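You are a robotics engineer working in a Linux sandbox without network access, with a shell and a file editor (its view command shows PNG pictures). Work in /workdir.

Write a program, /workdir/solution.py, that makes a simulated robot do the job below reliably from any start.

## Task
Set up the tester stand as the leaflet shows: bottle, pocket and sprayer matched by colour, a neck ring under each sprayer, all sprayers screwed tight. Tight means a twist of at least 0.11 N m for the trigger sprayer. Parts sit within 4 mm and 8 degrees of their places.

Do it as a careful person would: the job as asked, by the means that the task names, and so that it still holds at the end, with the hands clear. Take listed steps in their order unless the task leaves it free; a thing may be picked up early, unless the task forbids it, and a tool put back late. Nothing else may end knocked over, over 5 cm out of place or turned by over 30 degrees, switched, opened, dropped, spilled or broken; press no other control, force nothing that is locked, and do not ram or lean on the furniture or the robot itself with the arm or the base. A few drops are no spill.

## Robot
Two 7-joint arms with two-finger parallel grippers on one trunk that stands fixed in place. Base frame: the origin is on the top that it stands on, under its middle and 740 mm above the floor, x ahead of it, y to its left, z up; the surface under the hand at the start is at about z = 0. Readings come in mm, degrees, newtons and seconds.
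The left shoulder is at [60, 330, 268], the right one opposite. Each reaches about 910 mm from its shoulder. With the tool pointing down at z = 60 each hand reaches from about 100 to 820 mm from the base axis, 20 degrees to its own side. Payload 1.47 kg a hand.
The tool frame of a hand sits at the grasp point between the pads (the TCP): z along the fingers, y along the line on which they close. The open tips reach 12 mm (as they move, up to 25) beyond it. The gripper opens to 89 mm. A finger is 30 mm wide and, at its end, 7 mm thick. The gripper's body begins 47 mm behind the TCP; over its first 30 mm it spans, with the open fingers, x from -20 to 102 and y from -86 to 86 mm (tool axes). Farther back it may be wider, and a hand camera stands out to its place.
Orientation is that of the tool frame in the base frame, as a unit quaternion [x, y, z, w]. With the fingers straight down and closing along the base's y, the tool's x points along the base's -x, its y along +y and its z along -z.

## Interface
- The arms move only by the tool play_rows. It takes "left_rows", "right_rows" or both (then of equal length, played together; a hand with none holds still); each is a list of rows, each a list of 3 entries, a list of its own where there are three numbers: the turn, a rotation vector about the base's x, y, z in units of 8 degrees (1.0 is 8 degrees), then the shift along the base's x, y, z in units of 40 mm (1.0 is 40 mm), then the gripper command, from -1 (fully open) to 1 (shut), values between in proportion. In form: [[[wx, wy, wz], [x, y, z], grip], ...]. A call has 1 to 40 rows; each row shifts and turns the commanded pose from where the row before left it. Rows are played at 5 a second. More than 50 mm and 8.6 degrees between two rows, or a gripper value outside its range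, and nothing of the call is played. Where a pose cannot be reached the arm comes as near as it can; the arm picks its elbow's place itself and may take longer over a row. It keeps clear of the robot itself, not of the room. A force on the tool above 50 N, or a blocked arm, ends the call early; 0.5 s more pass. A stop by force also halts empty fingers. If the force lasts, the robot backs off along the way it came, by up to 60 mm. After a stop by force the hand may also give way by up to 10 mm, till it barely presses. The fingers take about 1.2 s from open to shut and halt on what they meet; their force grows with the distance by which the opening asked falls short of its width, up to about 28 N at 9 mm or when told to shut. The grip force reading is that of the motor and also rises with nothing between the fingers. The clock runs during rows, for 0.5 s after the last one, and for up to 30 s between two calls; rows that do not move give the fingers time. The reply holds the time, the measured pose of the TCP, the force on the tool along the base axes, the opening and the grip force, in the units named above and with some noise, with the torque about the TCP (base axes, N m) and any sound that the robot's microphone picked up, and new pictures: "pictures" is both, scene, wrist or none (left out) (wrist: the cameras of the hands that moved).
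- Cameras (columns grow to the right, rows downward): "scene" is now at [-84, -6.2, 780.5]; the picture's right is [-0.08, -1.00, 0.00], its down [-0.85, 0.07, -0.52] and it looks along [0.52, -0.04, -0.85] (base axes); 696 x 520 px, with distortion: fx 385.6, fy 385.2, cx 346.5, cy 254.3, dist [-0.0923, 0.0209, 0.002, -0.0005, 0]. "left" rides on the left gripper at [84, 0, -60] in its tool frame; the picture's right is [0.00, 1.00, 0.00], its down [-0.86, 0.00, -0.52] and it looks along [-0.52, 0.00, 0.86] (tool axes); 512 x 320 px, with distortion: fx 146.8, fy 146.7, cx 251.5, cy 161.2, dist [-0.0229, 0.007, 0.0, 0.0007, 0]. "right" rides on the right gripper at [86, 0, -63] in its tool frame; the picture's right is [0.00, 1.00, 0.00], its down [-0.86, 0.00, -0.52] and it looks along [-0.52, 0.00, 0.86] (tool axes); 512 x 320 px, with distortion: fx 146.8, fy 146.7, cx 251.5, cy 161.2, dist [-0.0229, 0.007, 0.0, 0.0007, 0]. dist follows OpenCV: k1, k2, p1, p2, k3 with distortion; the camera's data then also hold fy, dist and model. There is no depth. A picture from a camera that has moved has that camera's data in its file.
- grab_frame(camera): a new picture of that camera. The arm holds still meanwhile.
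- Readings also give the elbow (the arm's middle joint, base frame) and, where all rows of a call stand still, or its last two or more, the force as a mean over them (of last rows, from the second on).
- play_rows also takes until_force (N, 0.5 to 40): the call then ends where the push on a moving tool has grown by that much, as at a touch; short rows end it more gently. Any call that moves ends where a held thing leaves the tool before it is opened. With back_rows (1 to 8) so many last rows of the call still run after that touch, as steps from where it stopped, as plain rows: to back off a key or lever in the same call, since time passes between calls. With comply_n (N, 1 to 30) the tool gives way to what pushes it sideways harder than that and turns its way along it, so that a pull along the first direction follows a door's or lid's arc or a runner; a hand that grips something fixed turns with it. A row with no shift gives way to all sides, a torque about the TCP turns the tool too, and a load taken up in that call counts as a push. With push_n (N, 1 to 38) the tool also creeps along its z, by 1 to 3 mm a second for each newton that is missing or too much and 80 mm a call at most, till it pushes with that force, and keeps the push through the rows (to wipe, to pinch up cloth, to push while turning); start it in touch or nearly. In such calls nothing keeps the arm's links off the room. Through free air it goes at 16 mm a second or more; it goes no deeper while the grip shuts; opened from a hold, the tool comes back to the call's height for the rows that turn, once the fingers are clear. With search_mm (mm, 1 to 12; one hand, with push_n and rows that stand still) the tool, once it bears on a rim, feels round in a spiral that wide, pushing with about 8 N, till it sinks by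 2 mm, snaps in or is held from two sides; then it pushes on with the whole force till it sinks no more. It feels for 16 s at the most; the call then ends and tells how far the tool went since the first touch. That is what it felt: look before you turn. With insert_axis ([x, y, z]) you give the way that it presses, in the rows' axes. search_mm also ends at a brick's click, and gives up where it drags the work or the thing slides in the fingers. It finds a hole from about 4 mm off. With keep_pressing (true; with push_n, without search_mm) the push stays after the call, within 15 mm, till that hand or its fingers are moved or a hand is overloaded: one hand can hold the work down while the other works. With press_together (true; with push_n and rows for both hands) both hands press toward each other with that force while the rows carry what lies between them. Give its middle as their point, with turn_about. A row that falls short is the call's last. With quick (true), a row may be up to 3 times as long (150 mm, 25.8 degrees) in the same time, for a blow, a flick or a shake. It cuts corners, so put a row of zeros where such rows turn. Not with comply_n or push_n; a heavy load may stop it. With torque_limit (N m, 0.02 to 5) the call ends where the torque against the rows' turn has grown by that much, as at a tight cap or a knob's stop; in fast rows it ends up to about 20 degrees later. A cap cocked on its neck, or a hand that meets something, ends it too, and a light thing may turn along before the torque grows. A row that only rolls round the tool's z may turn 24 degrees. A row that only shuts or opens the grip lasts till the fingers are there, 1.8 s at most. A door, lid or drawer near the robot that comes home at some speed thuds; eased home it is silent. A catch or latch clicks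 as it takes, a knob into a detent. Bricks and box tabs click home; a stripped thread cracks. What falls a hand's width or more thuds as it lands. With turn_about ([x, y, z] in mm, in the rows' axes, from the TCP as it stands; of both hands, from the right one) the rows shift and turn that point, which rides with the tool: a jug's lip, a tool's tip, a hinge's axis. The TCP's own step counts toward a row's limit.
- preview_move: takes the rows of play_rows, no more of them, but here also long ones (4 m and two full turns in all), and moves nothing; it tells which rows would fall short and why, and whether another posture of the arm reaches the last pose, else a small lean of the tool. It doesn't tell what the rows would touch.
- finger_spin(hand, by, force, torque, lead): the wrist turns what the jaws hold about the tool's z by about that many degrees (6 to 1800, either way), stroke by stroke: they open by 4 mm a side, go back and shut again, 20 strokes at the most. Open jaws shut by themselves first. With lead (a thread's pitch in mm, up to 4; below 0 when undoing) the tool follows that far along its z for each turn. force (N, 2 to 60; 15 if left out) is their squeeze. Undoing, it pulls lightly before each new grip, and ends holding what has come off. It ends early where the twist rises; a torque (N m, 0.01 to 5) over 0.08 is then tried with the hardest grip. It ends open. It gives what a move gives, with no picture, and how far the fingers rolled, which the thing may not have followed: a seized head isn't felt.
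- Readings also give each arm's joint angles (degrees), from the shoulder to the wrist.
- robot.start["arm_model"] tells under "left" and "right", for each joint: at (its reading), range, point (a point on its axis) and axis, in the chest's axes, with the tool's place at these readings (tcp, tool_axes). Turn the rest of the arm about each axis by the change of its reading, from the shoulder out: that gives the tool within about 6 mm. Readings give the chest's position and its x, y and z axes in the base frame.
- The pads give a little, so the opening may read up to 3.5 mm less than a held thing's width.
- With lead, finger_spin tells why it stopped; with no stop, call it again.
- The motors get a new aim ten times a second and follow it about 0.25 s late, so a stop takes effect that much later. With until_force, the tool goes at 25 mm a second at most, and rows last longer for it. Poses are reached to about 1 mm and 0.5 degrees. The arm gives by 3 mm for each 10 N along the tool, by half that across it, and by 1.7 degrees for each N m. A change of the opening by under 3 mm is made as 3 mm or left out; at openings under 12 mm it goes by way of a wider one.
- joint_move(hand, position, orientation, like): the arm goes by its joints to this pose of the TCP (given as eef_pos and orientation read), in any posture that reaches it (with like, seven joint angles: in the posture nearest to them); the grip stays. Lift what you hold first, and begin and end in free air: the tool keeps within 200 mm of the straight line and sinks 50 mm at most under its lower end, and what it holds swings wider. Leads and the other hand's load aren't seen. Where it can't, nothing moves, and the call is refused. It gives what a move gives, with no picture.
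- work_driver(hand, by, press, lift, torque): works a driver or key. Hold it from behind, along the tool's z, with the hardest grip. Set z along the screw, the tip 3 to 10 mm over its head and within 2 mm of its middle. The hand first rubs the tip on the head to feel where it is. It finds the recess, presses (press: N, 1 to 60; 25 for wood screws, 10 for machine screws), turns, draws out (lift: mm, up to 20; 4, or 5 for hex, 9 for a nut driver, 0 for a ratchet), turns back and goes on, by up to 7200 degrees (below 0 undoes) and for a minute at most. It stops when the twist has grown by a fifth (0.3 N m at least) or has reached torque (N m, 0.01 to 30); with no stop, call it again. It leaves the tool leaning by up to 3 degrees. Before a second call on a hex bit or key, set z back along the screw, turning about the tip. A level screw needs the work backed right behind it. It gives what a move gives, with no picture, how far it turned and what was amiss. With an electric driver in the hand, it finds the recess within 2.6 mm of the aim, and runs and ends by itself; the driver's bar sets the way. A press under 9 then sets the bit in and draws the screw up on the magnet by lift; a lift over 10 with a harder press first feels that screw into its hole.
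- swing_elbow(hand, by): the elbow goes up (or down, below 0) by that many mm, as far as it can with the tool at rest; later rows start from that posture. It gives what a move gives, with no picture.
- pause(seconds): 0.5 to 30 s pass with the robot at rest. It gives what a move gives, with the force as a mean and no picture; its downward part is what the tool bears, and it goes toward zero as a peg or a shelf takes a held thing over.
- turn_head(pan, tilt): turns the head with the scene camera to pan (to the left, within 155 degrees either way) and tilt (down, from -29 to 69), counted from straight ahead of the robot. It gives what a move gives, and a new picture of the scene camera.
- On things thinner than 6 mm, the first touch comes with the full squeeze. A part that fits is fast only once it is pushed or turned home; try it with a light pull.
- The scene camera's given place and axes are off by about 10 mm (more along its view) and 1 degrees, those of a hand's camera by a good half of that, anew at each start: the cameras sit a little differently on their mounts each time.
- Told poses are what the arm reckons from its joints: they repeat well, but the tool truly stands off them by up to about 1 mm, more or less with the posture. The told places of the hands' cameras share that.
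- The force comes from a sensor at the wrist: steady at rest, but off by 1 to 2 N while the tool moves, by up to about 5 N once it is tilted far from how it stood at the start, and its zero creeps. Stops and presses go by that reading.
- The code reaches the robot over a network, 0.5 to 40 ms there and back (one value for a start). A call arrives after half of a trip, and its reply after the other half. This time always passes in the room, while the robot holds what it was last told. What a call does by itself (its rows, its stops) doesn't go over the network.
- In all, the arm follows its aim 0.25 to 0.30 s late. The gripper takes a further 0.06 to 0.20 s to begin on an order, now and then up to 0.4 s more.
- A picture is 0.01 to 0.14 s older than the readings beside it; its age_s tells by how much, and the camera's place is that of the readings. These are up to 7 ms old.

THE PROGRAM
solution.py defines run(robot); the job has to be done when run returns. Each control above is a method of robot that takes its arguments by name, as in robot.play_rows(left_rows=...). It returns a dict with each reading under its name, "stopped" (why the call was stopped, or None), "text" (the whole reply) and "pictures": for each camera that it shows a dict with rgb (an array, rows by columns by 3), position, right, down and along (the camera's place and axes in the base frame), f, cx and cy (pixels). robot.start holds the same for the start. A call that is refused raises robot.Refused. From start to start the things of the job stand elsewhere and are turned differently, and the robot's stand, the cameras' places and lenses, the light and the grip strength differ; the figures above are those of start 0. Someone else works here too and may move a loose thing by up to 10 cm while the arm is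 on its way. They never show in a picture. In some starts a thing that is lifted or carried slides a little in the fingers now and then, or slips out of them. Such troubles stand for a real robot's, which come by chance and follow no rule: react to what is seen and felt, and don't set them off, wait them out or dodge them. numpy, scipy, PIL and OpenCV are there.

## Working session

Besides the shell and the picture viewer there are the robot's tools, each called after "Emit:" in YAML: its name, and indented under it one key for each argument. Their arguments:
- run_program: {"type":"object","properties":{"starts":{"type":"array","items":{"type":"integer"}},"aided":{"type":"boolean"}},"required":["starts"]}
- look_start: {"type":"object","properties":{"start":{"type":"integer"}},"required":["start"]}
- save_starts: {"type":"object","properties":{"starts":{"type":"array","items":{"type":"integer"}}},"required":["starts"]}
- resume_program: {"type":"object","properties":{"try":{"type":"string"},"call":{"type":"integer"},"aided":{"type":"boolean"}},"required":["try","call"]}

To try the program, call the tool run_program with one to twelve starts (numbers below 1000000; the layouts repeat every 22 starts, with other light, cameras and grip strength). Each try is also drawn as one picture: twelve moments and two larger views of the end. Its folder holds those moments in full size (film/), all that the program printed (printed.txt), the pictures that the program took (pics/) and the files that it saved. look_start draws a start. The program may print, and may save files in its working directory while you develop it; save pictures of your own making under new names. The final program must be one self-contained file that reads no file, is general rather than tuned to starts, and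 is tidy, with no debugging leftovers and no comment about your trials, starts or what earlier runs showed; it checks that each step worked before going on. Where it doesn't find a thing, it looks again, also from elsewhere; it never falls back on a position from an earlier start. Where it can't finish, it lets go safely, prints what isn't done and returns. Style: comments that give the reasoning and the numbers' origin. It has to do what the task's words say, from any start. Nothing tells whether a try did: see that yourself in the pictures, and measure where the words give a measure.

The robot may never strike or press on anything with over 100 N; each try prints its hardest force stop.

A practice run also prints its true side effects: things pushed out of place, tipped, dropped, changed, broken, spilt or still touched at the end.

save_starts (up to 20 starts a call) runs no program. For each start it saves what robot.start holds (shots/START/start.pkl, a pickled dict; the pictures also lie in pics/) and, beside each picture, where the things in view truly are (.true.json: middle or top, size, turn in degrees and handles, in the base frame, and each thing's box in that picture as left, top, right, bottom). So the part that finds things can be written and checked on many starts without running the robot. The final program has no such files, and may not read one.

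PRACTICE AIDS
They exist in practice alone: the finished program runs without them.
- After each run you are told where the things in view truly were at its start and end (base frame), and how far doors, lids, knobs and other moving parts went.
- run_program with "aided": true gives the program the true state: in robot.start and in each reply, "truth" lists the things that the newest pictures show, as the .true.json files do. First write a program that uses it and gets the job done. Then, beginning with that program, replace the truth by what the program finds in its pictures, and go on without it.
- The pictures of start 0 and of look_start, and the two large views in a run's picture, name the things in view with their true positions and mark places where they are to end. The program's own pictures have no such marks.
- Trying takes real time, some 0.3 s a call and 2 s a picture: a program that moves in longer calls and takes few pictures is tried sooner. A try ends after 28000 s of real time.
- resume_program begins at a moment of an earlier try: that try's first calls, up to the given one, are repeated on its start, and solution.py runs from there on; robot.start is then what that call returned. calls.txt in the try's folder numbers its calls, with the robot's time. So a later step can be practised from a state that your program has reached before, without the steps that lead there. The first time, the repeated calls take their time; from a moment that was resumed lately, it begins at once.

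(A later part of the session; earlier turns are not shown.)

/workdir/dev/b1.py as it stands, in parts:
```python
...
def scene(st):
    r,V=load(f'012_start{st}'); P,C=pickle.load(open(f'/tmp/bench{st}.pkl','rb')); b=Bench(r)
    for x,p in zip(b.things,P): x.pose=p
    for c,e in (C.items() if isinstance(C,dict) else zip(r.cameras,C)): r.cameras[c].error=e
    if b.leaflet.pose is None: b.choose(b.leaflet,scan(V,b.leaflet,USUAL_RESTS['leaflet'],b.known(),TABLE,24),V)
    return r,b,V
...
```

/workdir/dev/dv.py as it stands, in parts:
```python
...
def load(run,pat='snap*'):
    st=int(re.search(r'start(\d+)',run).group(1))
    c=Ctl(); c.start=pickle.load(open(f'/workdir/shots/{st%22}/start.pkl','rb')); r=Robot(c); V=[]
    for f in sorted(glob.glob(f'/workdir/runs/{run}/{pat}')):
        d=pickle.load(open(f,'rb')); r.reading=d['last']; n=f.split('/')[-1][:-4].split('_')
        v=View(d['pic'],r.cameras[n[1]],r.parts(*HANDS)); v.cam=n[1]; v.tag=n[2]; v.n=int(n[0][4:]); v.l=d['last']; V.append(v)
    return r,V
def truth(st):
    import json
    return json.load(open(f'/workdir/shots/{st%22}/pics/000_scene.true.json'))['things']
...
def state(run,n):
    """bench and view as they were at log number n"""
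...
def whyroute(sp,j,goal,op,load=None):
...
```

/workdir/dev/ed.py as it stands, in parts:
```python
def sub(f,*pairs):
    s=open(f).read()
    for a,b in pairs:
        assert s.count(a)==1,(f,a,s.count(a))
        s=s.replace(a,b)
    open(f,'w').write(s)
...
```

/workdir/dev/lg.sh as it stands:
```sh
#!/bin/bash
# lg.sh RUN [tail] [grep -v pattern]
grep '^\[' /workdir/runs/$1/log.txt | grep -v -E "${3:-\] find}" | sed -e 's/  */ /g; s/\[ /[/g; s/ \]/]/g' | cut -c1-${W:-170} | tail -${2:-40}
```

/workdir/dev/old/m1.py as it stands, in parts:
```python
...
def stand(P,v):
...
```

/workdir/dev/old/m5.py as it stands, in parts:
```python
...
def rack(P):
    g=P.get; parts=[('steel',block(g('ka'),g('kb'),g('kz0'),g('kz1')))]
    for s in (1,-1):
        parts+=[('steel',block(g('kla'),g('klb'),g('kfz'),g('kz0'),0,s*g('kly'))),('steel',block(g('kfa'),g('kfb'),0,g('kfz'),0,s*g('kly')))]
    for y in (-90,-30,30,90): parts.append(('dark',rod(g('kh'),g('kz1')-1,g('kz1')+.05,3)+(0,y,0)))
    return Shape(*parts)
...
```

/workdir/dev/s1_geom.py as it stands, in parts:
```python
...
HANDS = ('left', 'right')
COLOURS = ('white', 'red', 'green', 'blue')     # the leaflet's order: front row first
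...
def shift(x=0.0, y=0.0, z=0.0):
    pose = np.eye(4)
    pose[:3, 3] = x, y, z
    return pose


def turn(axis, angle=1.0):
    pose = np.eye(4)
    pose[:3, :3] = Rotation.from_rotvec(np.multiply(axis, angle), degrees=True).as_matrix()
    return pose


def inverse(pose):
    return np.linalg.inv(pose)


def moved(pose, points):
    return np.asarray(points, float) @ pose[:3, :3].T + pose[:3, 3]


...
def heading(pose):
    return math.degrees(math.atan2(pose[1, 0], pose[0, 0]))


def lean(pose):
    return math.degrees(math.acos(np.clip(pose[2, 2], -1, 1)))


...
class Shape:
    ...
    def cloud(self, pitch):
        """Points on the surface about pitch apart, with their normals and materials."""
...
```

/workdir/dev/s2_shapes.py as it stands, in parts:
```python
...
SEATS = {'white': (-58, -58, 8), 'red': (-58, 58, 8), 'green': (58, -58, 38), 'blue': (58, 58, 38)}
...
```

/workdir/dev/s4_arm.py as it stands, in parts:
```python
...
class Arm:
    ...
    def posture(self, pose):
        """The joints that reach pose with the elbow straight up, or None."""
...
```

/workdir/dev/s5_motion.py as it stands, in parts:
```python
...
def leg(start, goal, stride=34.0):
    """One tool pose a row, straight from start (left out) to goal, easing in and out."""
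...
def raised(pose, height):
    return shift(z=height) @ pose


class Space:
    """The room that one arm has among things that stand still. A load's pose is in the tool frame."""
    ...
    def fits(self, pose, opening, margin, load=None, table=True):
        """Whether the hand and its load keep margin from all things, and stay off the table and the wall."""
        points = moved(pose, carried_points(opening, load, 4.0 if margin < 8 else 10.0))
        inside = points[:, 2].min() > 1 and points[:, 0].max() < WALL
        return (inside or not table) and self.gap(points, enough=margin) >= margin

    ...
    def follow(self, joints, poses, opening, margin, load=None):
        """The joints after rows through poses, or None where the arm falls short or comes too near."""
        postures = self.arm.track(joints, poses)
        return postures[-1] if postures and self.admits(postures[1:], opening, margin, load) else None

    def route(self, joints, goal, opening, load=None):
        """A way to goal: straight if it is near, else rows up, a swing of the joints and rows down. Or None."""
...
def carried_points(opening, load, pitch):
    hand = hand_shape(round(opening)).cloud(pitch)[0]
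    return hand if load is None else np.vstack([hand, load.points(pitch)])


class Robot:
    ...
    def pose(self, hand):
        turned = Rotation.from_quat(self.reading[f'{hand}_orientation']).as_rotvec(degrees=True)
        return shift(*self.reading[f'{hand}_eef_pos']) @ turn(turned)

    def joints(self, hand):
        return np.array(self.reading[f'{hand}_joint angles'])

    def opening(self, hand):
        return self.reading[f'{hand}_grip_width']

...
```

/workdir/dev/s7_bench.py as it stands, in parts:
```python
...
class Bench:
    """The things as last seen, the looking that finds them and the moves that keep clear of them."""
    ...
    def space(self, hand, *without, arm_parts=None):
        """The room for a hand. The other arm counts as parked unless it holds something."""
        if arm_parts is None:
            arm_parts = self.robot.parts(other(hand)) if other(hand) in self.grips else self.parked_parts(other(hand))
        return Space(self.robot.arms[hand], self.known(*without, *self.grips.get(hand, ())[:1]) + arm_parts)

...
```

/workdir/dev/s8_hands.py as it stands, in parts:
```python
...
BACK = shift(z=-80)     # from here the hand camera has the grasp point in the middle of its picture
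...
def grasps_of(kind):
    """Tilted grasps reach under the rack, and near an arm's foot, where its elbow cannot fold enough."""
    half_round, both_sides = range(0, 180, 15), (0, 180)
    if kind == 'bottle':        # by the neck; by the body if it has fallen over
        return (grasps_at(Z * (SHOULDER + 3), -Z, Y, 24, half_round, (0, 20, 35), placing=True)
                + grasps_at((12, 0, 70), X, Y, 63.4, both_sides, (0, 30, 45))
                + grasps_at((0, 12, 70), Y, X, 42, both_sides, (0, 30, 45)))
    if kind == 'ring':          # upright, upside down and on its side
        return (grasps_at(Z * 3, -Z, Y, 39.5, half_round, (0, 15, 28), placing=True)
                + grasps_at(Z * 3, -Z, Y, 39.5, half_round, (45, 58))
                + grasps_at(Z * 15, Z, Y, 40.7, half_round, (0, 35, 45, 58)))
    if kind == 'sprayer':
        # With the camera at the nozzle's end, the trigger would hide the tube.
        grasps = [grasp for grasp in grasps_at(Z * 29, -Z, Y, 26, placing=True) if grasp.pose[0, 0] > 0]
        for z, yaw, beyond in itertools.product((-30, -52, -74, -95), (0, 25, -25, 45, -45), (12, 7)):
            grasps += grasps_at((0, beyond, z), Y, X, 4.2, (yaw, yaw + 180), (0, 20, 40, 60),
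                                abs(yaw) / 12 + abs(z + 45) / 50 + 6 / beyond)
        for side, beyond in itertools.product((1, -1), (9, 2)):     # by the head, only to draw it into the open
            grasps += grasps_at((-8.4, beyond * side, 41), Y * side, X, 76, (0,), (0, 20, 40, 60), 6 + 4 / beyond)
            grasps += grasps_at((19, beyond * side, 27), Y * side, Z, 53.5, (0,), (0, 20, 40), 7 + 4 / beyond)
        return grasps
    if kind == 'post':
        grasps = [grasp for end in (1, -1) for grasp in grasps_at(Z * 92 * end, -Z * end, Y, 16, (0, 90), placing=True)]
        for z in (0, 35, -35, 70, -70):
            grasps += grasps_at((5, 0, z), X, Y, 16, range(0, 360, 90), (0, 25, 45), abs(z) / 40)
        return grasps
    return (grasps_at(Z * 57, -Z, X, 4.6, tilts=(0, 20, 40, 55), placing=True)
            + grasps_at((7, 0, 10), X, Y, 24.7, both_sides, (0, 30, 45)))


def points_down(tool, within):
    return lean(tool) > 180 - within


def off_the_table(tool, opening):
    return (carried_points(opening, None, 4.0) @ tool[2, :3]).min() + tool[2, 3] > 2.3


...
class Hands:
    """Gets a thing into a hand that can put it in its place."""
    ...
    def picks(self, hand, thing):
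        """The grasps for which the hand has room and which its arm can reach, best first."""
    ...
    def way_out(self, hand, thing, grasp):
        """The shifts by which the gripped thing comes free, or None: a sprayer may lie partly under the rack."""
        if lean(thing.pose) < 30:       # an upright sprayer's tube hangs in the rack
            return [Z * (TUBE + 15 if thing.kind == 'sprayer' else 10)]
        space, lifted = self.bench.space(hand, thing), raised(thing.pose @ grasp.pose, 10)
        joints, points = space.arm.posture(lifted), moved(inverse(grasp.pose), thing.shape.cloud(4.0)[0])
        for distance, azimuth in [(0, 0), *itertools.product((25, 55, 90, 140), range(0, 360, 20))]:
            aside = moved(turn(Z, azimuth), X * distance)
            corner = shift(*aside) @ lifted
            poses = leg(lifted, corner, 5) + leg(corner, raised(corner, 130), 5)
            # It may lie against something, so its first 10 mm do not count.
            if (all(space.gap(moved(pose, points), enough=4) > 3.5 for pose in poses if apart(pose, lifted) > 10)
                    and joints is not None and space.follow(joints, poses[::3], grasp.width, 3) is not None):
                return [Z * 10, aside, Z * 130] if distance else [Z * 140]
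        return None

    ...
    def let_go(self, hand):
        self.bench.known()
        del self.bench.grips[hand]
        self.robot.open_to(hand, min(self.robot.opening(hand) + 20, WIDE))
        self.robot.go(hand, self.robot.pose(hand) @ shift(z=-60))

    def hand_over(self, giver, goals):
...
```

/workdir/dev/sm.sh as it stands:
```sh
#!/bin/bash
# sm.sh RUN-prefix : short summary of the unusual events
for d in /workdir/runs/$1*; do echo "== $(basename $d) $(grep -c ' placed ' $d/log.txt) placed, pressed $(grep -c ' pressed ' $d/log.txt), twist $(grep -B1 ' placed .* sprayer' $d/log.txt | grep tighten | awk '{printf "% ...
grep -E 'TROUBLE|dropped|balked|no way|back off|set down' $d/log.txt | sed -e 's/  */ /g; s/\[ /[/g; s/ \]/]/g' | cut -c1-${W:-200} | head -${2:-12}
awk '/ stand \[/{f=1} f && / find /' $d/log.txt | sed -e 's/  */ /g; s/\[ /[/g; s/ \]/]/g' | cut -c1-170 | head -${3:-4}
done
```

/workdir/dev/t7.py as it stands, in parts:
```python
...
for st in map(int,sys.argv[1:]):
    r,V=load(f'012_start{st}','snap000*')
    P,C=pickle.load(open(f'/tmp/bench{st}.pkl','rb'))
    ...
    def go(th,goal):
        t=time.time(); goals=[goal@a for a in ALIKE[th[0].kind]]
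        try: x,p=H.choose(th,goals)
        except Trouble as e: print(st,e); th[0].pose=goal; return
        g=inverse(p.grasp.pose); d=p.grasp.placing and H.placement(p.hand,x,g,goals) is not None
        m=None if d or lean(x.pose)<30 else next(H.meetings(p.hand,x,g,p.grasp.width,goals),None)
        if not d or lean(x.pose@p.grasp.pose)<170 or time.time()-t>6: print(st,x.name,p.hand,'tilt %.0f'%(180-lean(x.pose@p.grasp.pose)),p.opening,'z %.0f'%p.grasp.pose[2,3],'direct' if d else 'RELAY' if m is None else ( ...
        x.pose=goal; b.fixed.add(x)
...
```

```bash
cd /workdir/dev; export OMP_NUM_THREADS=1; cat > t8.py <<'E'
from dv import *
def scene(st,stage=2):
    r,V=load(f'012_start{st}','snap000*')
    P,C=pickle.load(open(f'/tmp/bench{st}.pkl','rb'))
    b=Bench(r); H=Hands(b)
    for x,p in zip(b.things,P): x.pose=p
    T=[t for t in V[0].l.get('truth',[])+truth(st) if 'leaf' in t['name']]
    b.leaflet.pose=shift(T[0]['centre'][0],T[0]['centre'][1],0)@turn(Z,T[0]['yaw']+90)@shift(-94) if T else None
    S=b.stand.pose
    if stage>0:
        for c in COLOURS: b.bottles[c].pose=S@shift(*SEATS[c]); b.fixed.add(b.bottles[c])
    if stage>1:
        for c,x in zip(COLOURS,b.rings): x.pose=S@shift(*SEATS[c])@shift(z=126); b.fixed.add(x)
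    return r,b,H
def put(b,*cs):
    for c in cs: b.sprayers[c].pose=b.stand.pose@shift(*SEATS[c])@shift(z=147); b.fixed.add(b.sprayers[c])
E
python - <<'E'
from t8 import *
for done in ((),('white','red'),('white','red','blue')):
  r,b,H=scene(0); put(b,*done); x=b.sprayers['green']
  for h in HANDS:
    P=H.picks(h,x); print(done,h,len(P))
    for p in P[:6]:
        tool=x.pose@p.grasp.pose; itself=Space(r.arms[h],[x])
        wo=H.way_out(h,x,p.grasp); way=b.space(h).route(r.joints(h),tool@BACK,p.opening)
        print('  ',p.grasp.pose[:3,3],'tilt %.0f'%(180-lean(tool)),p.opening,itself.fits(tool,p.opening,1.5),wo and len(wo),bool(way),way and b.space(h,x).follow(way.joints,leg(tool@BACK,tool),p.opening,3) is not None)
print(x.pose, b.stand.pose[:3,3], b.rack.pose[:3,3])
E
```

```text
() left 39
   [  5.3 -11.4 -95. ] tilt 26 26.2 False None False None
   [  7.4 -15.9 -95. ] tilt 26 26.2 True None False None
   [  6.9 -14.7 -78.3] tilt 32 26.2 False None False None
   [  5.3 -11.4 -95. ] tilt 26 16.2 False None False None
   [  9.  -19.2 -78.3] tilt 32 26.2 True None False None
   [  6.9 -14.7 -99.3] tilt 32 26.2 False None False None
() right 28
   [  5.3 -11.4 -95. ] tilt 26 26.2 False None True False
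   [  7.4 -15.9 -95. ] tilt 26 26.2 True None True False
   [  8.9  -8.9 -95. ] tilt 46 26.2 False None False None
   [  5.3 -11.4 -95. ] tilt 26 16.2 False None True False
   [ 12.4 -12.4 -95. ] tilt 46 26.2 False None False None
   [  6.9 -14.7 -78.3] tilt 32 26.2 False 3 False None
('white', 'red') left 39
   [  5.3 -11.4 -95. ] tilt 26 26.2 False None False None
   [  7.4 -15.9 -95. ] tilt 26 26.2 True None False None
   [  6.9 -14.7 -78.3] tilt 32 26.2 False None False None
   [  5.3 -11.4 -95. ] tilt 26 16.2 False None False None
   [  9.  -19.2 -78.3] tilt 32 26.2 True None False None
   [  6.9 -14.7 -99.3] tilt 32 26.2 False None False None
('white', 'red') right 29
   [  5.3 -11.4 -95. ] tilt 26 26.2 False None True False
   [  7.4 -15.9 -95. ] tilt 26 26.2 True None True True
   [  8.9  -8.9 -95. ] tilt 46 26.2 False None True False
   [  5.3 -11.4 -95. ] tilt 26 16.2 False None True False
   [ 12.4 -12.4 -95. ] tilt 46 26.2 False None True False
   [  6.9 -14.7 -78.3] tilt 32 26.2 False 3 False None
('white', 'red', 'blue') left 39
   [  5.3 -11.4 -95. ] tilt 26 26.2 False None False None
   [  7.4 -15.9 -95. ] tilt 26 26.2 True None False None
   [  6.9 -14.7 -78.3] tilt 32 26.2 False None False None
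   [  5.3 -11.4 -95. ] tilt 26 16.2 False None False None
   [  9.  -19.2 -78.3] tilt 32 26.2 True None False None
   [  6.9 -14.7 -99.3] tilt 32 26.2 False None False None
('white', 'red', 'blue') right 29
   [  5.3 -11.4 -95. ] tilt 26 26.2 False None True False
   [  7.4 -15.9 -95. ] tilt 26 26.2 True None True True
   [  8.9  -8.9 -95. ] tilt 46 26.2 False None True False
   [  5.3 -11.4 -95. ] tilt 26 16.2 False None True False
   [ 12.4 -12.4 -95. ] tilt 46 26.2 False None True False
   [  6.9 -14.7 -78.3] tilt 32 26.2 False 3 False None
[[  -0.     0.     1.   439.2]
 [  -1.     0.    -0.  -199.9]
 [  -0.    -1.     0.    17.2]
 [   0.     0.     0.     1. ]] [401.1 -49.5   0. ] [ 430.7 -349.    -0. ]
```

```bash
cd /workdir/dev; export OMP_NUM_THREADS=1; python - <<'E'
from t8 import *
r,b,H=scene(0); put(b,'white','red'); x=b.sprayers['green']; h='right'; sp=b.space(h,x); arm=r.arms[h]
print([(t.name,t.pose[:3,3]) for t in b.sprayers.values()])
for g in grasps_of('sprayer'):
    tool=x.pose@g.pose
    if 180-lean(tool)<25 and g.width<5 and g.pose[2,3]<-70:
        pts=moved(tool,carried_points(16,None,4.)); d,i=sp.tree.query(pts); j=arm.posture(tool)
        print(g.pose[:3,3],'tilt %.0f'%(180-lean(tool)),'camx %.1f'%tool[0,0],j is not None,off_the_table(tool,g.width),'gap %.1f'%d.min(),sp.tree.data[i[d.argmin()]],moved(inverse(tool),pts[d.argmin()]))
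for dz in (10,30,60,90,130):
    pts=moved(raised(x.pose,dz),x.shape.cloud(4.)[0]); d,i=sp.tree.query(pts); print(dz,d.min(),sp.tree.data[i[d.argmin()]])
E
```

```text
[('white sprayer', array([ 343. , -107.5,  155. ])), ('red sprayer', array([343.1,   8.5, 155. ])), ('green sprayer', array([ 439.2, -199.9,   17.2])), ('blue sprayer', array([ 504.2, -329.8,   16.7]))]
[  0.  -12.6 -74. ] tilt 1 camx 1.0 True True gap 2.0 [ 350.6 -139.1   68.5] [-17.  -56.1 -37. ]
[  0.  -12.6 -74. ] tilt 1 camx -1.0 True True gap 2.0 [ 350.6 -139.1   68.5] [ 17.   56.1 -37. ]
[  0.  -16.2 -78.3] tilt 20 camx -0.9 True True gap 1.4 [ 339.2 -139.1   72.3] [  9.4  56.1 -44.3]
[  0.  -16.2 -78.3] tilt 20 camx 0.9 True True gap 1.4 [ 339.2 -139.1   72.3] [ -9.4 -56.1 -44.3]
[  0.  -17.6 -74. ] tilt 1 camx 1.0 True True gap 1.9 [ 350.6 -139.1   72.3] [-17.  -56.1 -37. ]
[  0.  -17.6 -74. ] tilt 1 camx -1.0 True True gap 1.9 [ 350.6 -139.1   72.3] [ 17.   56.1 -37. ]
[  0.  -21.2 -78.3] tilt 20 camx -0.9 True True gap 1.3 [ 335.4 -139.1   76.2] [ 13.2  56.1 -44.3]
[  0.  -21.2 -78.3] tilt 20 camx 0.9 True True gap 1.3 [ 335.4 -139.1   76.2] [-13.2 -56.1 -44.3]
[ -5.3 -11.4 -74. ] tilt 24 camx 1.0 True True gap 0.4 [ 359.1 -116.2   60. ] [ -9.4 -56.1 -59. ]
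[ -5.3 -11.4 -74. ] tilt 24 camx -1.0 True True gap 0.4 [ 359.1 -116.2   60. ] [  9.4  56.1 -59. ]
[ -7.4 -15.9 -74. ] tilt 24 camx 1.0 True True gap 0.2 [ 350.6 -139.1   68.5] [-17.  -31.  -52.7]
[ -7.4 -15.9 -74. ] tilt 24 camx -1.0 True True gap 0.2 [ 350.6 -139.1   68.5] [ 17.   31.  -52.7]
[  0.  -12.6 -95. ] tilt 1 camx 1.0 True True gap 2.0 [ 328.8 -138.3   80. ] [-17.  -56.1 -49.6]
[  0.  -12.6 -95. ] tilt 1 camx -1.0 True True gap 2.0 [ 328.8 -138.3   80. ] [ 17.   56.1 -49.6]
[  0.  -16.2 -90.7] tilt 20 camx 0.9 True True gap 1.0 [ 410.9 -239.8  122.5] [  29.3   40.2 -106. ]
[  0.  -16.2 -99.3] tilt 20 camx -0.9 True True gap 1.5 [ 339.2 -139.1   72.3] [ -9.4  56.1 -37. ]
[  0.  -16.2 -99.3] tilt 20 camx 0.9 True True gap 1.5 [ 339.2 -139.1   72.3] [  9.4 -56.1 -37. ]
[  0.  -16.2 -90.7] tilt 20 camx -0.9 True True gap 1.0 [ 410.9 -239.8  122.5] [ -29.3  -40.2 -106. ]
[  0.  -17.6 -95. ] tilt 1 camx 1.0 True True gap 1.9 [ 328.8 -138.3   72.3] [-17.  -56.1 -37. ]
[  0.  -17.6 -95. ] tilt 1 camx -1.0 True True gap 1.9 [ 328.8 -138.3   72.3] [ 17.   56.1 -37. ]
[  0.  -21.2 -90.7] tilt 20 camx 0.9 True True gap 1.3 [ 410.9 -239.8  119.5] [ 31.2  39.3 -98.7]
[  0.  -21.2 -99.3] tilt 20 camx -0.9 True True gap 1.3 [ 335.4 -139.1   76.2] [ -5.7  56.1 -37. ]
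[  0.  -21.2 -99.3] tilt 20 camx 0.9 True True gap 1.3 [ 335.4 -139.1   76.2] [  5.7 -56.1 -37. ]
[  0.  -21.2 -90.7] tilt 20 camx -0.9 True True gap 1.3 [ 410.9 -239.8  119.5] [-31.2 -39.3 -98.7]
[ -5.3 -11.4 -95. ] tilt 24 camx 1.0 True True gap 0.3 [ 350.8 -106.4  155.5] [   3.   -25.4 -150. ]
[ -5.3 -11.4 -95. ] tilt 24 camx -1.0 True True gap 0.3 [ 350.8 -106.4  155.5] [  -3.    25.4 -150. ]
[ -7.4 -15.9 -95. ] tilt 24 camx 1.0 True True gap 0.3 [ 344.5 -102.6   99. ] [ -3.8 -52.  -95. ]
[ -7.4 -15.9 -95. ] tilt 24 camx -1.0 True True gap 0.3 [ 344.5 -102.6   99. ] [  3.8  52.  -95. ]
10 1.8475539542530381 [ 479.1 -153.5   19.3]
30 2.7626012092293175 [ 479.1 -153.5   38. ]
60 8.745167018098117 [ 447.3 -224.5   75. ]
90 8.69336923221181 [ 447.3 -224.   110.5]
130 18.728546691979986 [ 447.3 -224.   122.5]
```

```bash
cd /workdir/dev; ls /tmp/bench*; ls ../runs | tr '\n' ' '; cat ed.py; df -h /workdir | tail -1
```

```text
/tmp/bench0.pkl
/tmp/bench11.pkl
/tmp/bench12.pkl
/tmp/bench15.pkl
/tmp/bench2.pkl
/tmp/bench4.pkl
/tmp/bench6.pkl
/tmp/bench9.pkl
003_start2 004_start0 005_start20 006_start20 007_start20 008_start20 009_start20 010_start20 011_start0 011_start11 012_start0 012_start11 012_start12 012_start15 012_start2 012_start4 012_start6 012_start9 013_start0 013_start4 014_start0 014_start4 014_start6 014_start9 015_start0 016_start0 017_start1 017_start2 017_start4 017_start6 018_start10 018_start3 018_start6 018_start7 019_start7 020_start7 021_start3 021_start4 021_start5 021_start8 022_start3 023_start3 def sub(f,*pairs):
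    s=open(f).read()
    for a,b in pairs:
        assert s.count(a)==1,(f,a,s.count(a))
        s=s.replace(a,b)
    open(f,'w').write(s)
def between(f,a,b,new):
    s=open(f).read(); i=s.index(a); j=s.index(b,i) if b else len(s)
    open(f,'w').write(s[:i]+new+s[j:])
/dev/vda        252G  2.6G   79G   4% /
```

```bash
cd /workdir/dev; export OMP_NUM_THREADS=1; python - <<'E'
from ed import *
sub('s8_hands.py',
("(0, 25, -25, 45, -45), (12, 7))","(0, 12, -12, 25, -25, 45, -45), (12, 7))"),
("itertools.product((25, 55, 90, 140), range(0, 360, 20))","itertools.product((5, 12, 25, 55, 90, 140), range(0, 360, 20))"),
("""        self.robot.go(hand, self.robot.pose(hand) @ shift(z=-60))
""","""        with contextlib.suppress(Balked):       # the other arm may be in the way of the last of it
            self.robot.go(hand, self.robot.pose(hand) @ shift(z=-60))
"""))
E
time python t7.py 0 | cut -c1-150
```

```text
0 white bottle left tilt 35 46 z 158 direct 1.2s
0 ring right tilt 15 61.5 z 30 direct 1.7s
0 ring right tilt 28 61.5 z 31 direct 0.7s
0 ring right tilt 15 61.5 z 30 direct 0.9s
0 ring right tilt 28 61.5 z 31 direct 1.6s
0 green sprayer right tilt 26 26.2 z -95 ('over', array([ 284.9, -163.5,  183.8]), array([  4.3, -25.7,   0. , 155.6,  43.1,  74.7,  48.1])) 11.3s
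0 blue sprayer right tilt 4 26.2 z -52 ('over', array([ 243.6, -152. ,  201.6]), array([  2.2, -31.8,   0. , 159.8,  46.3,  83.1,  85.6])) 5.2s
0 post right tilt 0 38 z 35 ('over', array([ 285.6, -165. ,  183.1]), array([   3.7,  -25.3,    0. ,  155.4,   43.2,   75.1, -132.5])) 2.3s
real	0m37.670s
user	0m37.363s
sys	0m0.104s
```

```bash
cd /workdir/dev; python build.py
```

```text
2064 lines
```

Emit:
run_program:
  starts: [3,7,10,0]
  aided: true

```text
start 3: the program ran to its end; ended at 589 s after 348 calls; force stops 0; side effects: none; picture: runs/024_start3/film.png
truly, at the start (base frame, mm): spray bottle middle [302.0, 161.0, 80.0], turned 113.0 degrees; neck ring middle [338.0, -193.0, 9.0], turned -120.0 degrees; spray bottle middle [415.0, 324.0, 80.0], turned 88.0 degrees; neck ring middle [247.0, -269.0, 9.0], turned 94.0 degrees; spray bottle middle [443.0, 159.0, 80.0], turned 76.0 degrees; neck ring middle [170.0, -417.0, 9.0], turned -95.0 degrees; spray bottle middle [286.0, 277.0, 80.0], turned -68.0 degrees; neck ring middle [268.0, -458.0, 9.0], turned -64.0 degrees; square post middle [229.0, -108.0, 8.0], turned -81.0 degrees; tester sign middle [196.0, 289.0, 45.0], turned 66.0 degrees; trigger sprayer middle [422.0, -380.0, 96.0], turned -90.0 degrees; trigger sprayer middle [422.0, -260.0, 96.0], turned -90.0 degrees; trigger sprayer middle [405.0, -477.0, 18.0], turned -130.0 degrees; trigger sprayer middle [422.0, -320.0, 96.0], turned -90.0 degrees; leaflet middle [677.0, 302.0, 133.0], turned -90.0 degrees
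truly, at the end (base frame, mm): spray bottle middle [457.0, 9.0, 118.0], turned 91.0 degrees; neck ring middle [338.0, -193.0, 9.0], turned -120.0 degrees; spray bottle middle [458.0, -108.0, 118.0], turned 92.0 degrees; neck ring middle [456.0, 9.0, 173.0], turned 98.0 degrees; spray bottle middle [342.0, 8.0, 88.0], turned 91.0 degrees; neck ring middle [343.0, 9.0, 143.0], turned -18.0 degrees; spray bottle middle [342.0, -108.0, 88.0], turned -89.0 degrees; neck ring middle [458.0, -107.0, 173.0], turned 28.0 degrees; square post middle [229.0, -108.0, 8.0], turned -81.0 degrees; tester sign middle [196.0, 289.0, 45.0], turned 66.0 degrees; trigger sprayer middle [422.0, -380.0, 96.0], turned -90.0 degrees; trigger sprayer middle [422.0, -260.0, 96.0], turned -90.0 degrees; trigger sprayer middle [405.0, -477.0, 18.0], turned -130.0 degrees; trigger sprayer middle [422.0, -320.0, 96.0], turned -90.0 degrees
Stopped: no hand can get at the ring. Not done: a ring on the white bottle; the white sprayer tight on its bottle; the red sprayer tight on its bottle; the green sprayer tight on its bottle; the blue sprayer tight on its bottle; the post in its socket; the sign on the post.

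start 7: the program ran to its end; ended at 1653 s after 979 calls; force stops 0; side effects: none; picture: runs/024_start7/film.png
truly, at the start (base frame, mm): spray bottle middle [273.0, 175.0, 80.0], turned 95.0 degrees; neck ring middle [347.0, -247.0, 9.0], turned -93.0 degrees; spray bottle middle [509.0, 337.0, 80.0], turned 62.0 degrees; neck ring middle [207.0, -244.0, 9.0], turned -62.0 degrees; spray bottle middle [519.0, 103.0, 80.0], turned 139.0 degrees; neck ring middle [335.0, -392.0, 9.0], turned 170.0 degrees; spray bottle middle [402.0, 183.0, 80.0], turned 41.0 degrees; neck ring middle [153.0, -459.0, 9.0], turned 49.0 degrees; square post middle [212.0, -72.0, 8.0], turned -82.0 degrees; tester sign middle [409.0, 396.0, 45.0], turned -122.0 degrees; trigger sprayer middle [422.0, -380.0, 96.0], turned -90.0 degrees; trigger sprayer middle [452.0, -179.0, 20.0], turned -90.0 degrees; trigger sprayer middle [422.0, -440.0, 96.0], turned -90.0 degrees; trigger sprayer middle [422.0, -320.0, 96.0], turned -90.0 degrees
truly, at the end (base frame, mm): spray bottle middle [458.0, 8.0, 118.0], turned 87.0 degrees; neck ring middle [457.0, 8.0, 173.0], turned 131.0 degrees; spray bottle middle [458.0, -109.0, 118.0], turned 88.0 degrees; neck ring middle [459.0, -109.0, 173.0], turned -50.0 degrees; spray bottle middle [342.0, 8.0, 88.0], turned 87.0 degrees; neck ring middle [343.0, 9.0, 143.0], turned -23.0 degrees; spray bottle middle [342.0, -108.0, 88.0], turned 87.0 degrees; neck ring middle [342.0, -108.0, 143.0], turned 131.0 degrees; square post middle [400.0, -50.0, 133.0], turned -90.0 degrees; tester sign middle [400.0, -50.0, 283.0], turned 90.0 degrees; trigger sprayer middle [450.0, 8.0, 158.0], turned -85.0 degrees; trigger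 sprayer middle [450.0, -109.0, 158.0], turned -85.0 degrees; trigger sprayer middle [334.0, 8.0, 128.0], turned -90.0 degrees; trigger sprayer middle [334.0, -108.0, 128.0], turned -90.0 degrees

start 10: the program ran to its end; ended at 1417 s after 789 calls; force stops 0; side effects: none; picture: runs/024_start10/film.png
truly, at the start (base frame, mm): spray bottle middle [316.0, 246.0, 80.0], turned -102.0 degrees; neck ring middle [148.0, -102.0, 9.0], turned 155.0 degrees; spray bottle middle [345.0, 468.0, 80.0], turned -145.0 degrees; neck ring middle [132.0, -172.0, 9.0], turned 86.0 degrees; spray bottle middle [419.0, 267.0, 80.0], turned 43.0 degrees; neck ring middle [289.0, -201.0, 9.0], turned -170.0 degrees; spray bottle middle [449.0, 360.0, 80.0], turned 178.0 degrees; neck ring middle [217.0, -312.0, 9.0], turned -66.0 degrees; square post middle [185.0, 93.0, 8.0], turned -96.0 degrees; tester sign middle [50.0, 187.0, 45.0], turned 28.0 degrees; trigger sprayer middle [372.0, -280.0, 96.0], turned -90.0 degrees; trigger sprayer middle [557.0, 84.0, 18.0], turned 86.0 degrees; trigger sprayer middle [372.0, -340.0, 96.0], turned -90.0 degrees; trigger sprayer middle [372.0, -220.0, 96.0], turned -90.0 degrees
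truly, at the end (base frame, mm): spray bottle middle [408.0, 108.0, 118.0], turned -93.0 degrees; neck ring middle [407.0, -7.0, 173.0], turned 89.0 degrees; spray bottle middle [408.0, -8.0, 118.0], turned 87.0 degrees; neck ring middle [292.0, 108.0, 143.0], turned 86.0 degrees; spray bottle middle [292.0, 108.0, 88.0], turned 87.0 degrees; neck ring middle [408.0, 108.0, 173.0], turned 82.0 degrees; spray bottle middle [292.0, -8.0, 88.0], turned 87.0 degrees; neck ring middle [293.0, -8.0, 143.0], turned -61.0 degrees; square post middle [350.0, 50.0, 133.0], turned -90.0 degrees; tester sign middle [350.0, 50.0, 283.0], turned 90.0 degrees; trigger sprayer middle [400.0, 108.0, 158.0], turned -90.0 degrees; trigger sprayer middle [400.0, -7.0, 158.0], turned -92.0 degrees; trigger sprayer middle [284.0, 109.0, 128.0], turned -90.0 degrees; trigger sprayer middle [284.0, -8.0, 128.0], turned -89.0 degrees

start 0: the program ran to its end; ended at 1383 s after 779 calls; force stops 0; side effects: none; picture: runs/024_start0/film.png
truly, at the start (base frame, mm): spray bottle middle [362.0, 150.0, 80.0], turned 9.0 degrees; neck ring middle [199.0, -247.0, 9.0], turned -180.0 degrees; spray bottle middle [381.0, 350.0, 80.0], turned -119.0 degrees; neck ring middle [317.0, -308.0, 9.0], turned -59.0 degrees; spray bottle middle [448.0, 240.0, 80.0], turned -176.0 degrees; neck ring middle [277.0, -377.0, 9.0], turned -93.0 degrees; spray bottle middle [228.0, 248.0, 80.0], turned -109.0 degrees; neck ring middle [337.0, -449.0, 9.0], turned 16.0 degrees; square post middle [258.0, -16.0, 8.0], turned -104.0 degrees; tester sign middle [505.0, 360.0, 45.0], turned -123.0 degrees; trigger sprayer middle [531.0, -331.0, 18.0], turned -164.0 degrees;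 trigger sprayer middle [412.0, -192.0, 17.0], turned 88.0 degrees; trigger sprayer middle [422.0, -440.0, 96.0], turned -90.0 degrees; trigger sprayer middle [422.0, -320.0, 96.0], turned -90.0 degrees
truly, at the end (base frame, mm): spray bottle middle [458.0, 7.0, 118.0], turned 87.0 degrees; neck ring middle [458.0, -109.0, 173.0], turned 173.0 degrees; spray bottle middle [458.0, -108.0, 118.0], turned -93.0 degrees; neck ring middle [457.0, 7.0, 173.0], turned -103.0 degrees; spray bottle middle [342.0, 8.0, 88.0], turned 87.0 degrees; neck ring middle [342.0, 7.0, 143.0], turned -5.0 degrees; spray bottle middle [342.0, -108.0, 88.0], turned -93.0 degrees; neck ring middle [342.0, -108.0, 143.0], turned 173.0 degrees; square post middle [400.0, -50.0, 133.0], turned 90.0 degrees; tester sign middle [400.0, -51.0, 283.0], turned 90.0 degrees; trigger sprayer middle [450.0, 7.0, 158.0], turned -88.0 degrees; trigger sprayer middle [450.0, -109.0, 158.0], turned -90.0 degrees; trigger sprayer middle [334.0, 8.0, 128.0], turned -90.0 degrees; trigger sprayer middle [334.0, -108.0, 128.0], turned -90.0 degrees
```

```bash
cd /workdir/dev; export OMP_NUM_THREADS=1; ./sm.sh 024 6 3; ./lg.sh 024_start3 12
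```

```text
== 024_start0 14 placed, pressed 2, twist 1076/0.18 1076/0.17 1076/0.18 1074/0.17  [ 61 1496s] 
== 024_start10 14 placed, pressed 4, twist 1076/0.17 1076/0.18 1079/0.17 1076/0.17  [ 60 1564s] 
[57 1521s] balked, by rows left [72. 236. 313.4]
[58 1535s] no way left [350.4 40.7 352.7]
[58 1536s] back off left [25.7 10.2 64.3] 0.08
== 024_start3 7 placed, pressed 8, twist  [ 43  724s] 
[36 658s] TROUBLE a ring on the white bottle - no hand can get at the ring t 525.50
[37 668s] TROUBLE a ring on the white bottle - no hand can get at the ring t 532.90
[38 677s] TROUBLE a ring on the white bottle - no hand can get at the ring t 540.30
[39 687s] TROUBLE a ring on the white bottle - no hand can get at the ring t 547.70
[40 696s] TROUBLE a ring on the white bottle - no hand can get at the ring t 554.90
[41 706s] TROUBLE a ring on the white bottle - no hand can get at the ring t 562.40
== 024_start7 14 placed, pressed 16, twist 1076/0.16 1076/0.16 1072/0.16 1072/0.16  [ 78 1871s] 
[51 1026s] TROUBLE the red sprayer tight on its bottle - the red sprayer does not go in t 880.10
[56 1263s] TROUBLE the green sprayer tight on its bottle - the green sprayer did not come free t 1089.80
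[57 1266s] dropped [515.8 -158.3 75.1] [([422.0, -380.0, 96.0], 0), ([454.0, -179.0, 19.0], 91), ([334.0, 8.0, 128.0], 0), ([334.0, -108.0, 128.0], 0)]
[75 1854s] TROUBLE the sign on the post - the post is not to be seen under the sign t 1627.80
[60 1279s] find green sprayer [437.8 -260.2 95.5] lean 0 [0. 0. 0. 0. 0. 0. 0. 0.] off [-16.2 -81.2 76.5]
[60 1282s] find green sprayer [453.4 -178.5 18.4] lean 92 [0.77 0.76 0.77 0.57 0.75 0.51 0.55 0.49 0.47 0.52 0.19] off [-0.6 0.5 -0.6]
[35 640s] held ring [-0.4 -0. 3.] [0. 0.35 -0.] 0.65 2 off [0.4 -0.2 1.] off [-0.9 -1.4 -1.5]
[35 641s] line up red bottle [-0.07 -0.05 0.01] 0.72 miss 3.72 off [0.3 -0.4 -0.3]
[35 650s] lowered [0.57 1.04 -1.68] [0.1 0.1 0.1]
[36 653s] placed ring [0.71 1.08 -0.06] [-0.01 -0.02 -0.03] 0.65 off [0. -0.3 -0.1] t 525.50
[36 658s] TROUBLE a ring on the white bottle - no hand can get at the ring t 525.50
[37 668s] TROUBLE a ring on the white bottle - no hand can get at the ring t 532.90
[38 677s] TROUBLE a ring on the white bottle - no hand can get at the ring t 540.30
[39 687s] TROUBLE a ring on the white bottle - no hand can get at the ring t 547.70
[40 696s] TROUBLE a ring on the white bottle - no hand can get at the ring t 554.90
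[41 706s] TROUBLE a ring on the white bottle - no hand can get at the ring t 562.40
[42 715s] TROUBLE a ring on the white bottle - no hand can get at the ring t 569.80
[43 724s] TROUBLE a ring on the white bottle - no hand can get at the ring t 576.30
```

```bash
cd /workdir/dev; export OMP_NUM_THREADS=1; W=210 ./lg.sh 024_start7 400 | awk '/\[5[01] /||/\[7[3-8] /' | head -60
```

```text
[50 1000s] caught? [0.62 0.1]
[50 1002s] lowered [0.4 0.5 0.2] [0.2 -0.5 0.2]
[50 1010s] pressed [1.3 1.4 4.8] [-0.9 -1.6 8.8] [-0.16 0.17 0.01] side [-14.1 -8.6 0.] -0.01 0
[50 1020s] lowered [0.1 0.6 4.8] [0.4 -0.1 0.5]
[51 1022s] caught? [0.55 0.1]
[51 1024s] lowered [0.2 0.4 -0.2] [0.5 -0.3 0.6]
[51 1026s] TROUBLE the red sprayer tight on its bottle - the red sprayer does not go in t 880.10
[73 1835s] placed post [0.08 -0.17 -0.01] [0.07 0.18 -0.1] 0.75 off [-0.3 -0. -0.] t 1605.40
[73 1836s] pick sign left [407.9 394.9 81.6] tilt 0 26.60 0.00
[74 1840s] see sign [0.43 0.6 -0.] 0.90 off [-0.7 -0.5 -0.5]
[74 1845s] gripped sign 4.80 [-0.7 -0.2 -1.] [0.29 0.21 0.3]
[75 1854s] held sign [-0.12 0.06 -0.26] [0.01 -0.26 -0.02] 0.78 1 off [0.2 -0.4 -0.4] off [0.2 -0.5 -0.1]
[75 1854s] TROUBLE the sign on the post - the post is not to be seen under the sign t 1627.80
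[77 1860s] held sign [-0.25 -0.15 -0.25] [0.09 -0.28 0.05] 0.77 1 off [-0.3 -0.3 0.5] off [-0.2 -0.3 0.7]
[77 1860s] line up post [0.07 -0.08 -0.] 0.64 miss 0.62 off [-0.2 -0.1 -0.]
[77 1868s] lowered [0.28 0.12 0.43] [-0.6 -0.2 -0.5]
[78 1871s] placed sign [-0.22 -0.52 -0.02] [0.02 0.04 0.06] 0.90 off [-0.1 -0.8 -0.5] t 1645.90
```

```bash
cd /workdir/dev; export OMP_NUM_THREADS=1; python - <<'E'
from dv import *
r,b,v=state('024_start3',36); H=Hands(b)
for x in b.rings: print(x.pose[:3,3])
x=min(b.rings,key=lambda t:t.pose[2,3]); h='right'; sp=b.space(h,x); arm=r.arms[h]; R=[]
for g in grasps_of('ring'):
    tool=x.pose@g.pose
    if points_down(tool,68) and off_the_table(tool,g.width):
        pts=moved(tool,carried_points(g.width+12,None,4.)); d,i=sp.tree.query(pts); j=arm.posture(tool)
        R.append((d.min(),180-lean(tool),heading(tool),j is not None,sp.tree.data[i[d.argmin()]],moved(inverse(tool),pts[d.argmin()])))
for q in sorted(R,key=lambda q:-q[0])[:12]: print('%.1f tilt %.0f hd %.0f'%q[:3],*q[3:])
P=H.picks(h,x); print(len(P))
for p in P[:8]:
    tool=x.pose@p.grasp.pose; itself=Space(r.arms[h],[x])
    wo=H.way_out(h,x,p.grasp); way=b.space(h).route(r.joints(h),tool@BACK,p.opening)
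    print('  ',p.grasp.pose[:3,3],'tilt %.0f'%(180-lean(tool)),p.opening,itself.fits(tool,p.opening,1.5),wo and len(wo),bool(way),way and b.space(h,x).follow(way.joints,leg(tool@BACK,tool),p.opening,3) is not None)
E
```

```text
[ 338.8 -193.8    0. ]
[457.3   8.6 164.1]
[ 458.3 -106.3  164. ]
[342.8   8.6 132.3]
10.4 tilt 45 hd 65 True [ 311.  -165.3    8. ] [  0.  -33.   22.3]
10.0 tilt 58 hd 65 False [ 311.  -165.3    8. ] [ -3.5 -33.   22.3]
8.3 tilt 28 hd -115 True [ 315.  -165.3    8. ] [-7.  33.  22.3]
7.8 tilt 58 hd 80 True [ 410.6 -239.9   63.2] [ 17.   71.1 -39.7]
6.0 tilt 45 hd 80 True [ 410.6 -230.1   71.1] [ 17.   71.1 -39.7]
5.7 tilt 45 hd 50 True [ 315.  -165.3    8. ] [ -7.  -33.   22.3]
5.5 tilt 28 hd -100 True [ 410.6 -226.9   71.1] [ -5.7 -71.1 -43.4]
5.4 tilt 15 hd -100 True [ 410.6 -226.9   71.1] [  5.7 -71.1 -43.4]
5.2 tilt 28 hd -130 True [ 315.  -165.3    8. ] [ 0.  33.  22.3]
5.2 tilt 28 hd 50 True [ 315.  -165.3    8. ] [ -0.  -33.   22.3]
4.6 tilt 58 hd 50 False [ 315.  -165.3    8. ] [ -7.  -33.   22.3]
4.2 tilt 15 hd -115 True [ 315.  -165.3    8. ] [-14.   33.   22.3]
17
   [-2.8 -4.8 31.2] tilt 28 61.5 True 1 False None
   [-1.4 -5.4 31.2] tilt 28 51.5 True 1 False None
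   [-2.8 -4.8 31.2] tilt 28 51.5 True 1 False None
   [-0.8 -3.  30. ] tilt 15 51.5 True 1 False None
   [-4.  -4.  31.2] tilt 28 61.5 True 1 False None
   [-4.2 -7.3 30.5] tilt 45 61.5 True 1 False None
   [-4.  -4.  31.2] tilt 28 51.5 True 1 False None
   [-1.5 -2.7 30. ] tilt 15 61.5 True 1 False None
```

```bash
cd /workdir/dev; export OMP_NUM_THREADS=1; python - <<'E'
from dv import *
r,b,v=state('024_start3',36); H=Hands(b)
x=min(b.rings,key=lambda t:t.pose[2,3]); h='right'; sp=b.space(h,x); arm=r.arms[h]
print(r.joints(h), r.pose(h)[:3,3], r.opening(h))
P=H.picks(h,x)
for p in P[:3]:
    tool=x.pose@p.grasp.pose
    whyroute(b.space(h),r.joints(h),tool@BACK,p.opening)
E
W=210 ./lg.sh 024_start7 400 | awk '/\[4[5-9] /||/\[5[0-3] /' | grep -E 'held|line up|pressed|gripped|pick|engaged|placed' | head -60
```

```text
[47.8 25.3  1.5 83.5  1.1 98.6  4. ] [367.2  33.5 219.4] 56.4
goal [ 320.6 -232.9  101.8] None True
 h 210 [  3.5 -54.2   0.  167.3  29.7  56.5 104. ] True True
   down track fails
 h 250 [  2.2 -55.8   0.  161.6  27.9  63.5 106.8] True True
   down track fails
 h 290 [  1.1 -55.9   0.  155.4  26.7  69.6 109. ] True True
   down track fails
 h 330 [  0.2 -54.9   0.  148.6  26.1  75.2 110.8] True True
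   down track fails
 h 380 [ -0.8 -52.5   0.  139.5  25.7  81.7 112.9] True True
   down track fails
goal [ 331.3 -236.3  101.8] [  4.8 -27.3   0.  168.9  44.9  40.   69.3] False
 h 211 [ -0.4 -43.3   0.  160.   31.5  62.2  84.8] True True
   down 3/7 [  1.7 -37.5   0.  165.7  35.9  51.6  78.9] column 69 arm inf (ball 9) hand 1.1 at [ 385.2 -262.7  175.3] zmin 130 xmax 401
 h 251 [ -1.5 -45.4   0.  154.8  29.8  69.   87.9] True True
   down 5/8 [  2.8 -33.4   0.1 167.5  39.3  46.4  75.1] column 58 arm inf (ball 9) hand 1.0 at [ 389.6 -252.4  160.7] zmin 105 xmax 401
 h 291 [ -2.5 -46.    0.  148.8  28.8  75.3  90.4] True True
   down 6/9 [  2.  -33.7   0.9 167.4  39.5  47.1  75. ] column 59 arm inf (ball 9) hand 0.3 at [ 392.3 -268.   160.7] zmin 107 xmax 401
 h 331 [ -3.3 -45.6   0.  142.3  28.2  81.   92.7] True True
   down 7/10 [  1.1 -33.9   1.8 167.2  39.9  47.6  74.8] column 60 arm inf (ball 9) hand 1.1 at [ 399.4 -255.   176.5] zmin 108 xmax 401
 h 381 [ -4.3 -43.9   0.  133.4  27.9  87.8  95.2] True True
   down 9/12 [  0.  -33.6   2.9 167.2  40.8  47.7  74. ] column 59 arm inf (ball 9) hand 0.6 at [ 392.3 -268.   160.7] zmin 107 xmax 401
goal [ 320.6 -232.9  101.8] None True
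 h 211 [  3.4 -54.3   0.  167.1  29.6  56.8 104.2] True True
   down track fails
 h 251 [  2.1 -56.    0.  161.5  27.7  63.8 107. ] True True
   down track fails
 h 291 [  1.  -55.9   0.  155.1  26.7  69.9 109.1] True True
   down track fails
 h 331 [  0.1 -54.8   0.  148.3  26.1  75.4 110.9] True True
   down track fails
 h 381 [ -0.9 -52.4   0.  139.1  25.7  81.9 112.9] True True
   down track fails
[45 893s] pressed [0.7 2. 5.] [-1.2 -1.7 8.9] [-0.16 0.14 0.01] side [-9.2 -8.2 0.] 0.01 0
[46 914s] pressed [1. 1.2 4.7] [-1.1 -1.9 9.1] [-0.13 0.15 0.02] side [-9.8 -2.8 0.] 0.00 0
[47 937s] pressed [1.3 1.9 4.8] [-1.1 -1.8 8.8] [-0.15 0.16 0.01] side [-12.7 -6. 0.] -0.00 0
[48 961s] pressed [1. 1. 4.7] [-0.8 -0.8 8.4] [-0.18 0.09 0.01] side [-6.3 -15.8 0.] 0.02 0
[49 987s] pressed [1.3 1.8 4.8] [-1.1 -1.9 8.9] [-0.16 0.14 0.01] side [-8.8 -6.3 0.] -0.00 0
[50 1010s] pressed [1.3 1.4 4.8] [-0.9 -1.6 8.8] [-0.16 0.17 0.01] side [-14.1 -8.6 0.] -0.01 0
[53 1032s] held red sprayer [-0.4 -0.01 -0.21] [0.01 -0.33 0.01] 0.74 1 off [-0.8 0.5 -0.4] off [-1.3 0.6 -0.1]
[53 1032s] line up red bottle [0.27 0.97 0.] 0.67 miss 1.31 off [-0.3 0.6 -0.3]
[53 1053s] pressed [0.4 0.6 4.9] [-1.4 -0.7 8.6] [-0.08 0.15 -0.] side [-8.6 -5.8 0.] -0.00 0
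```

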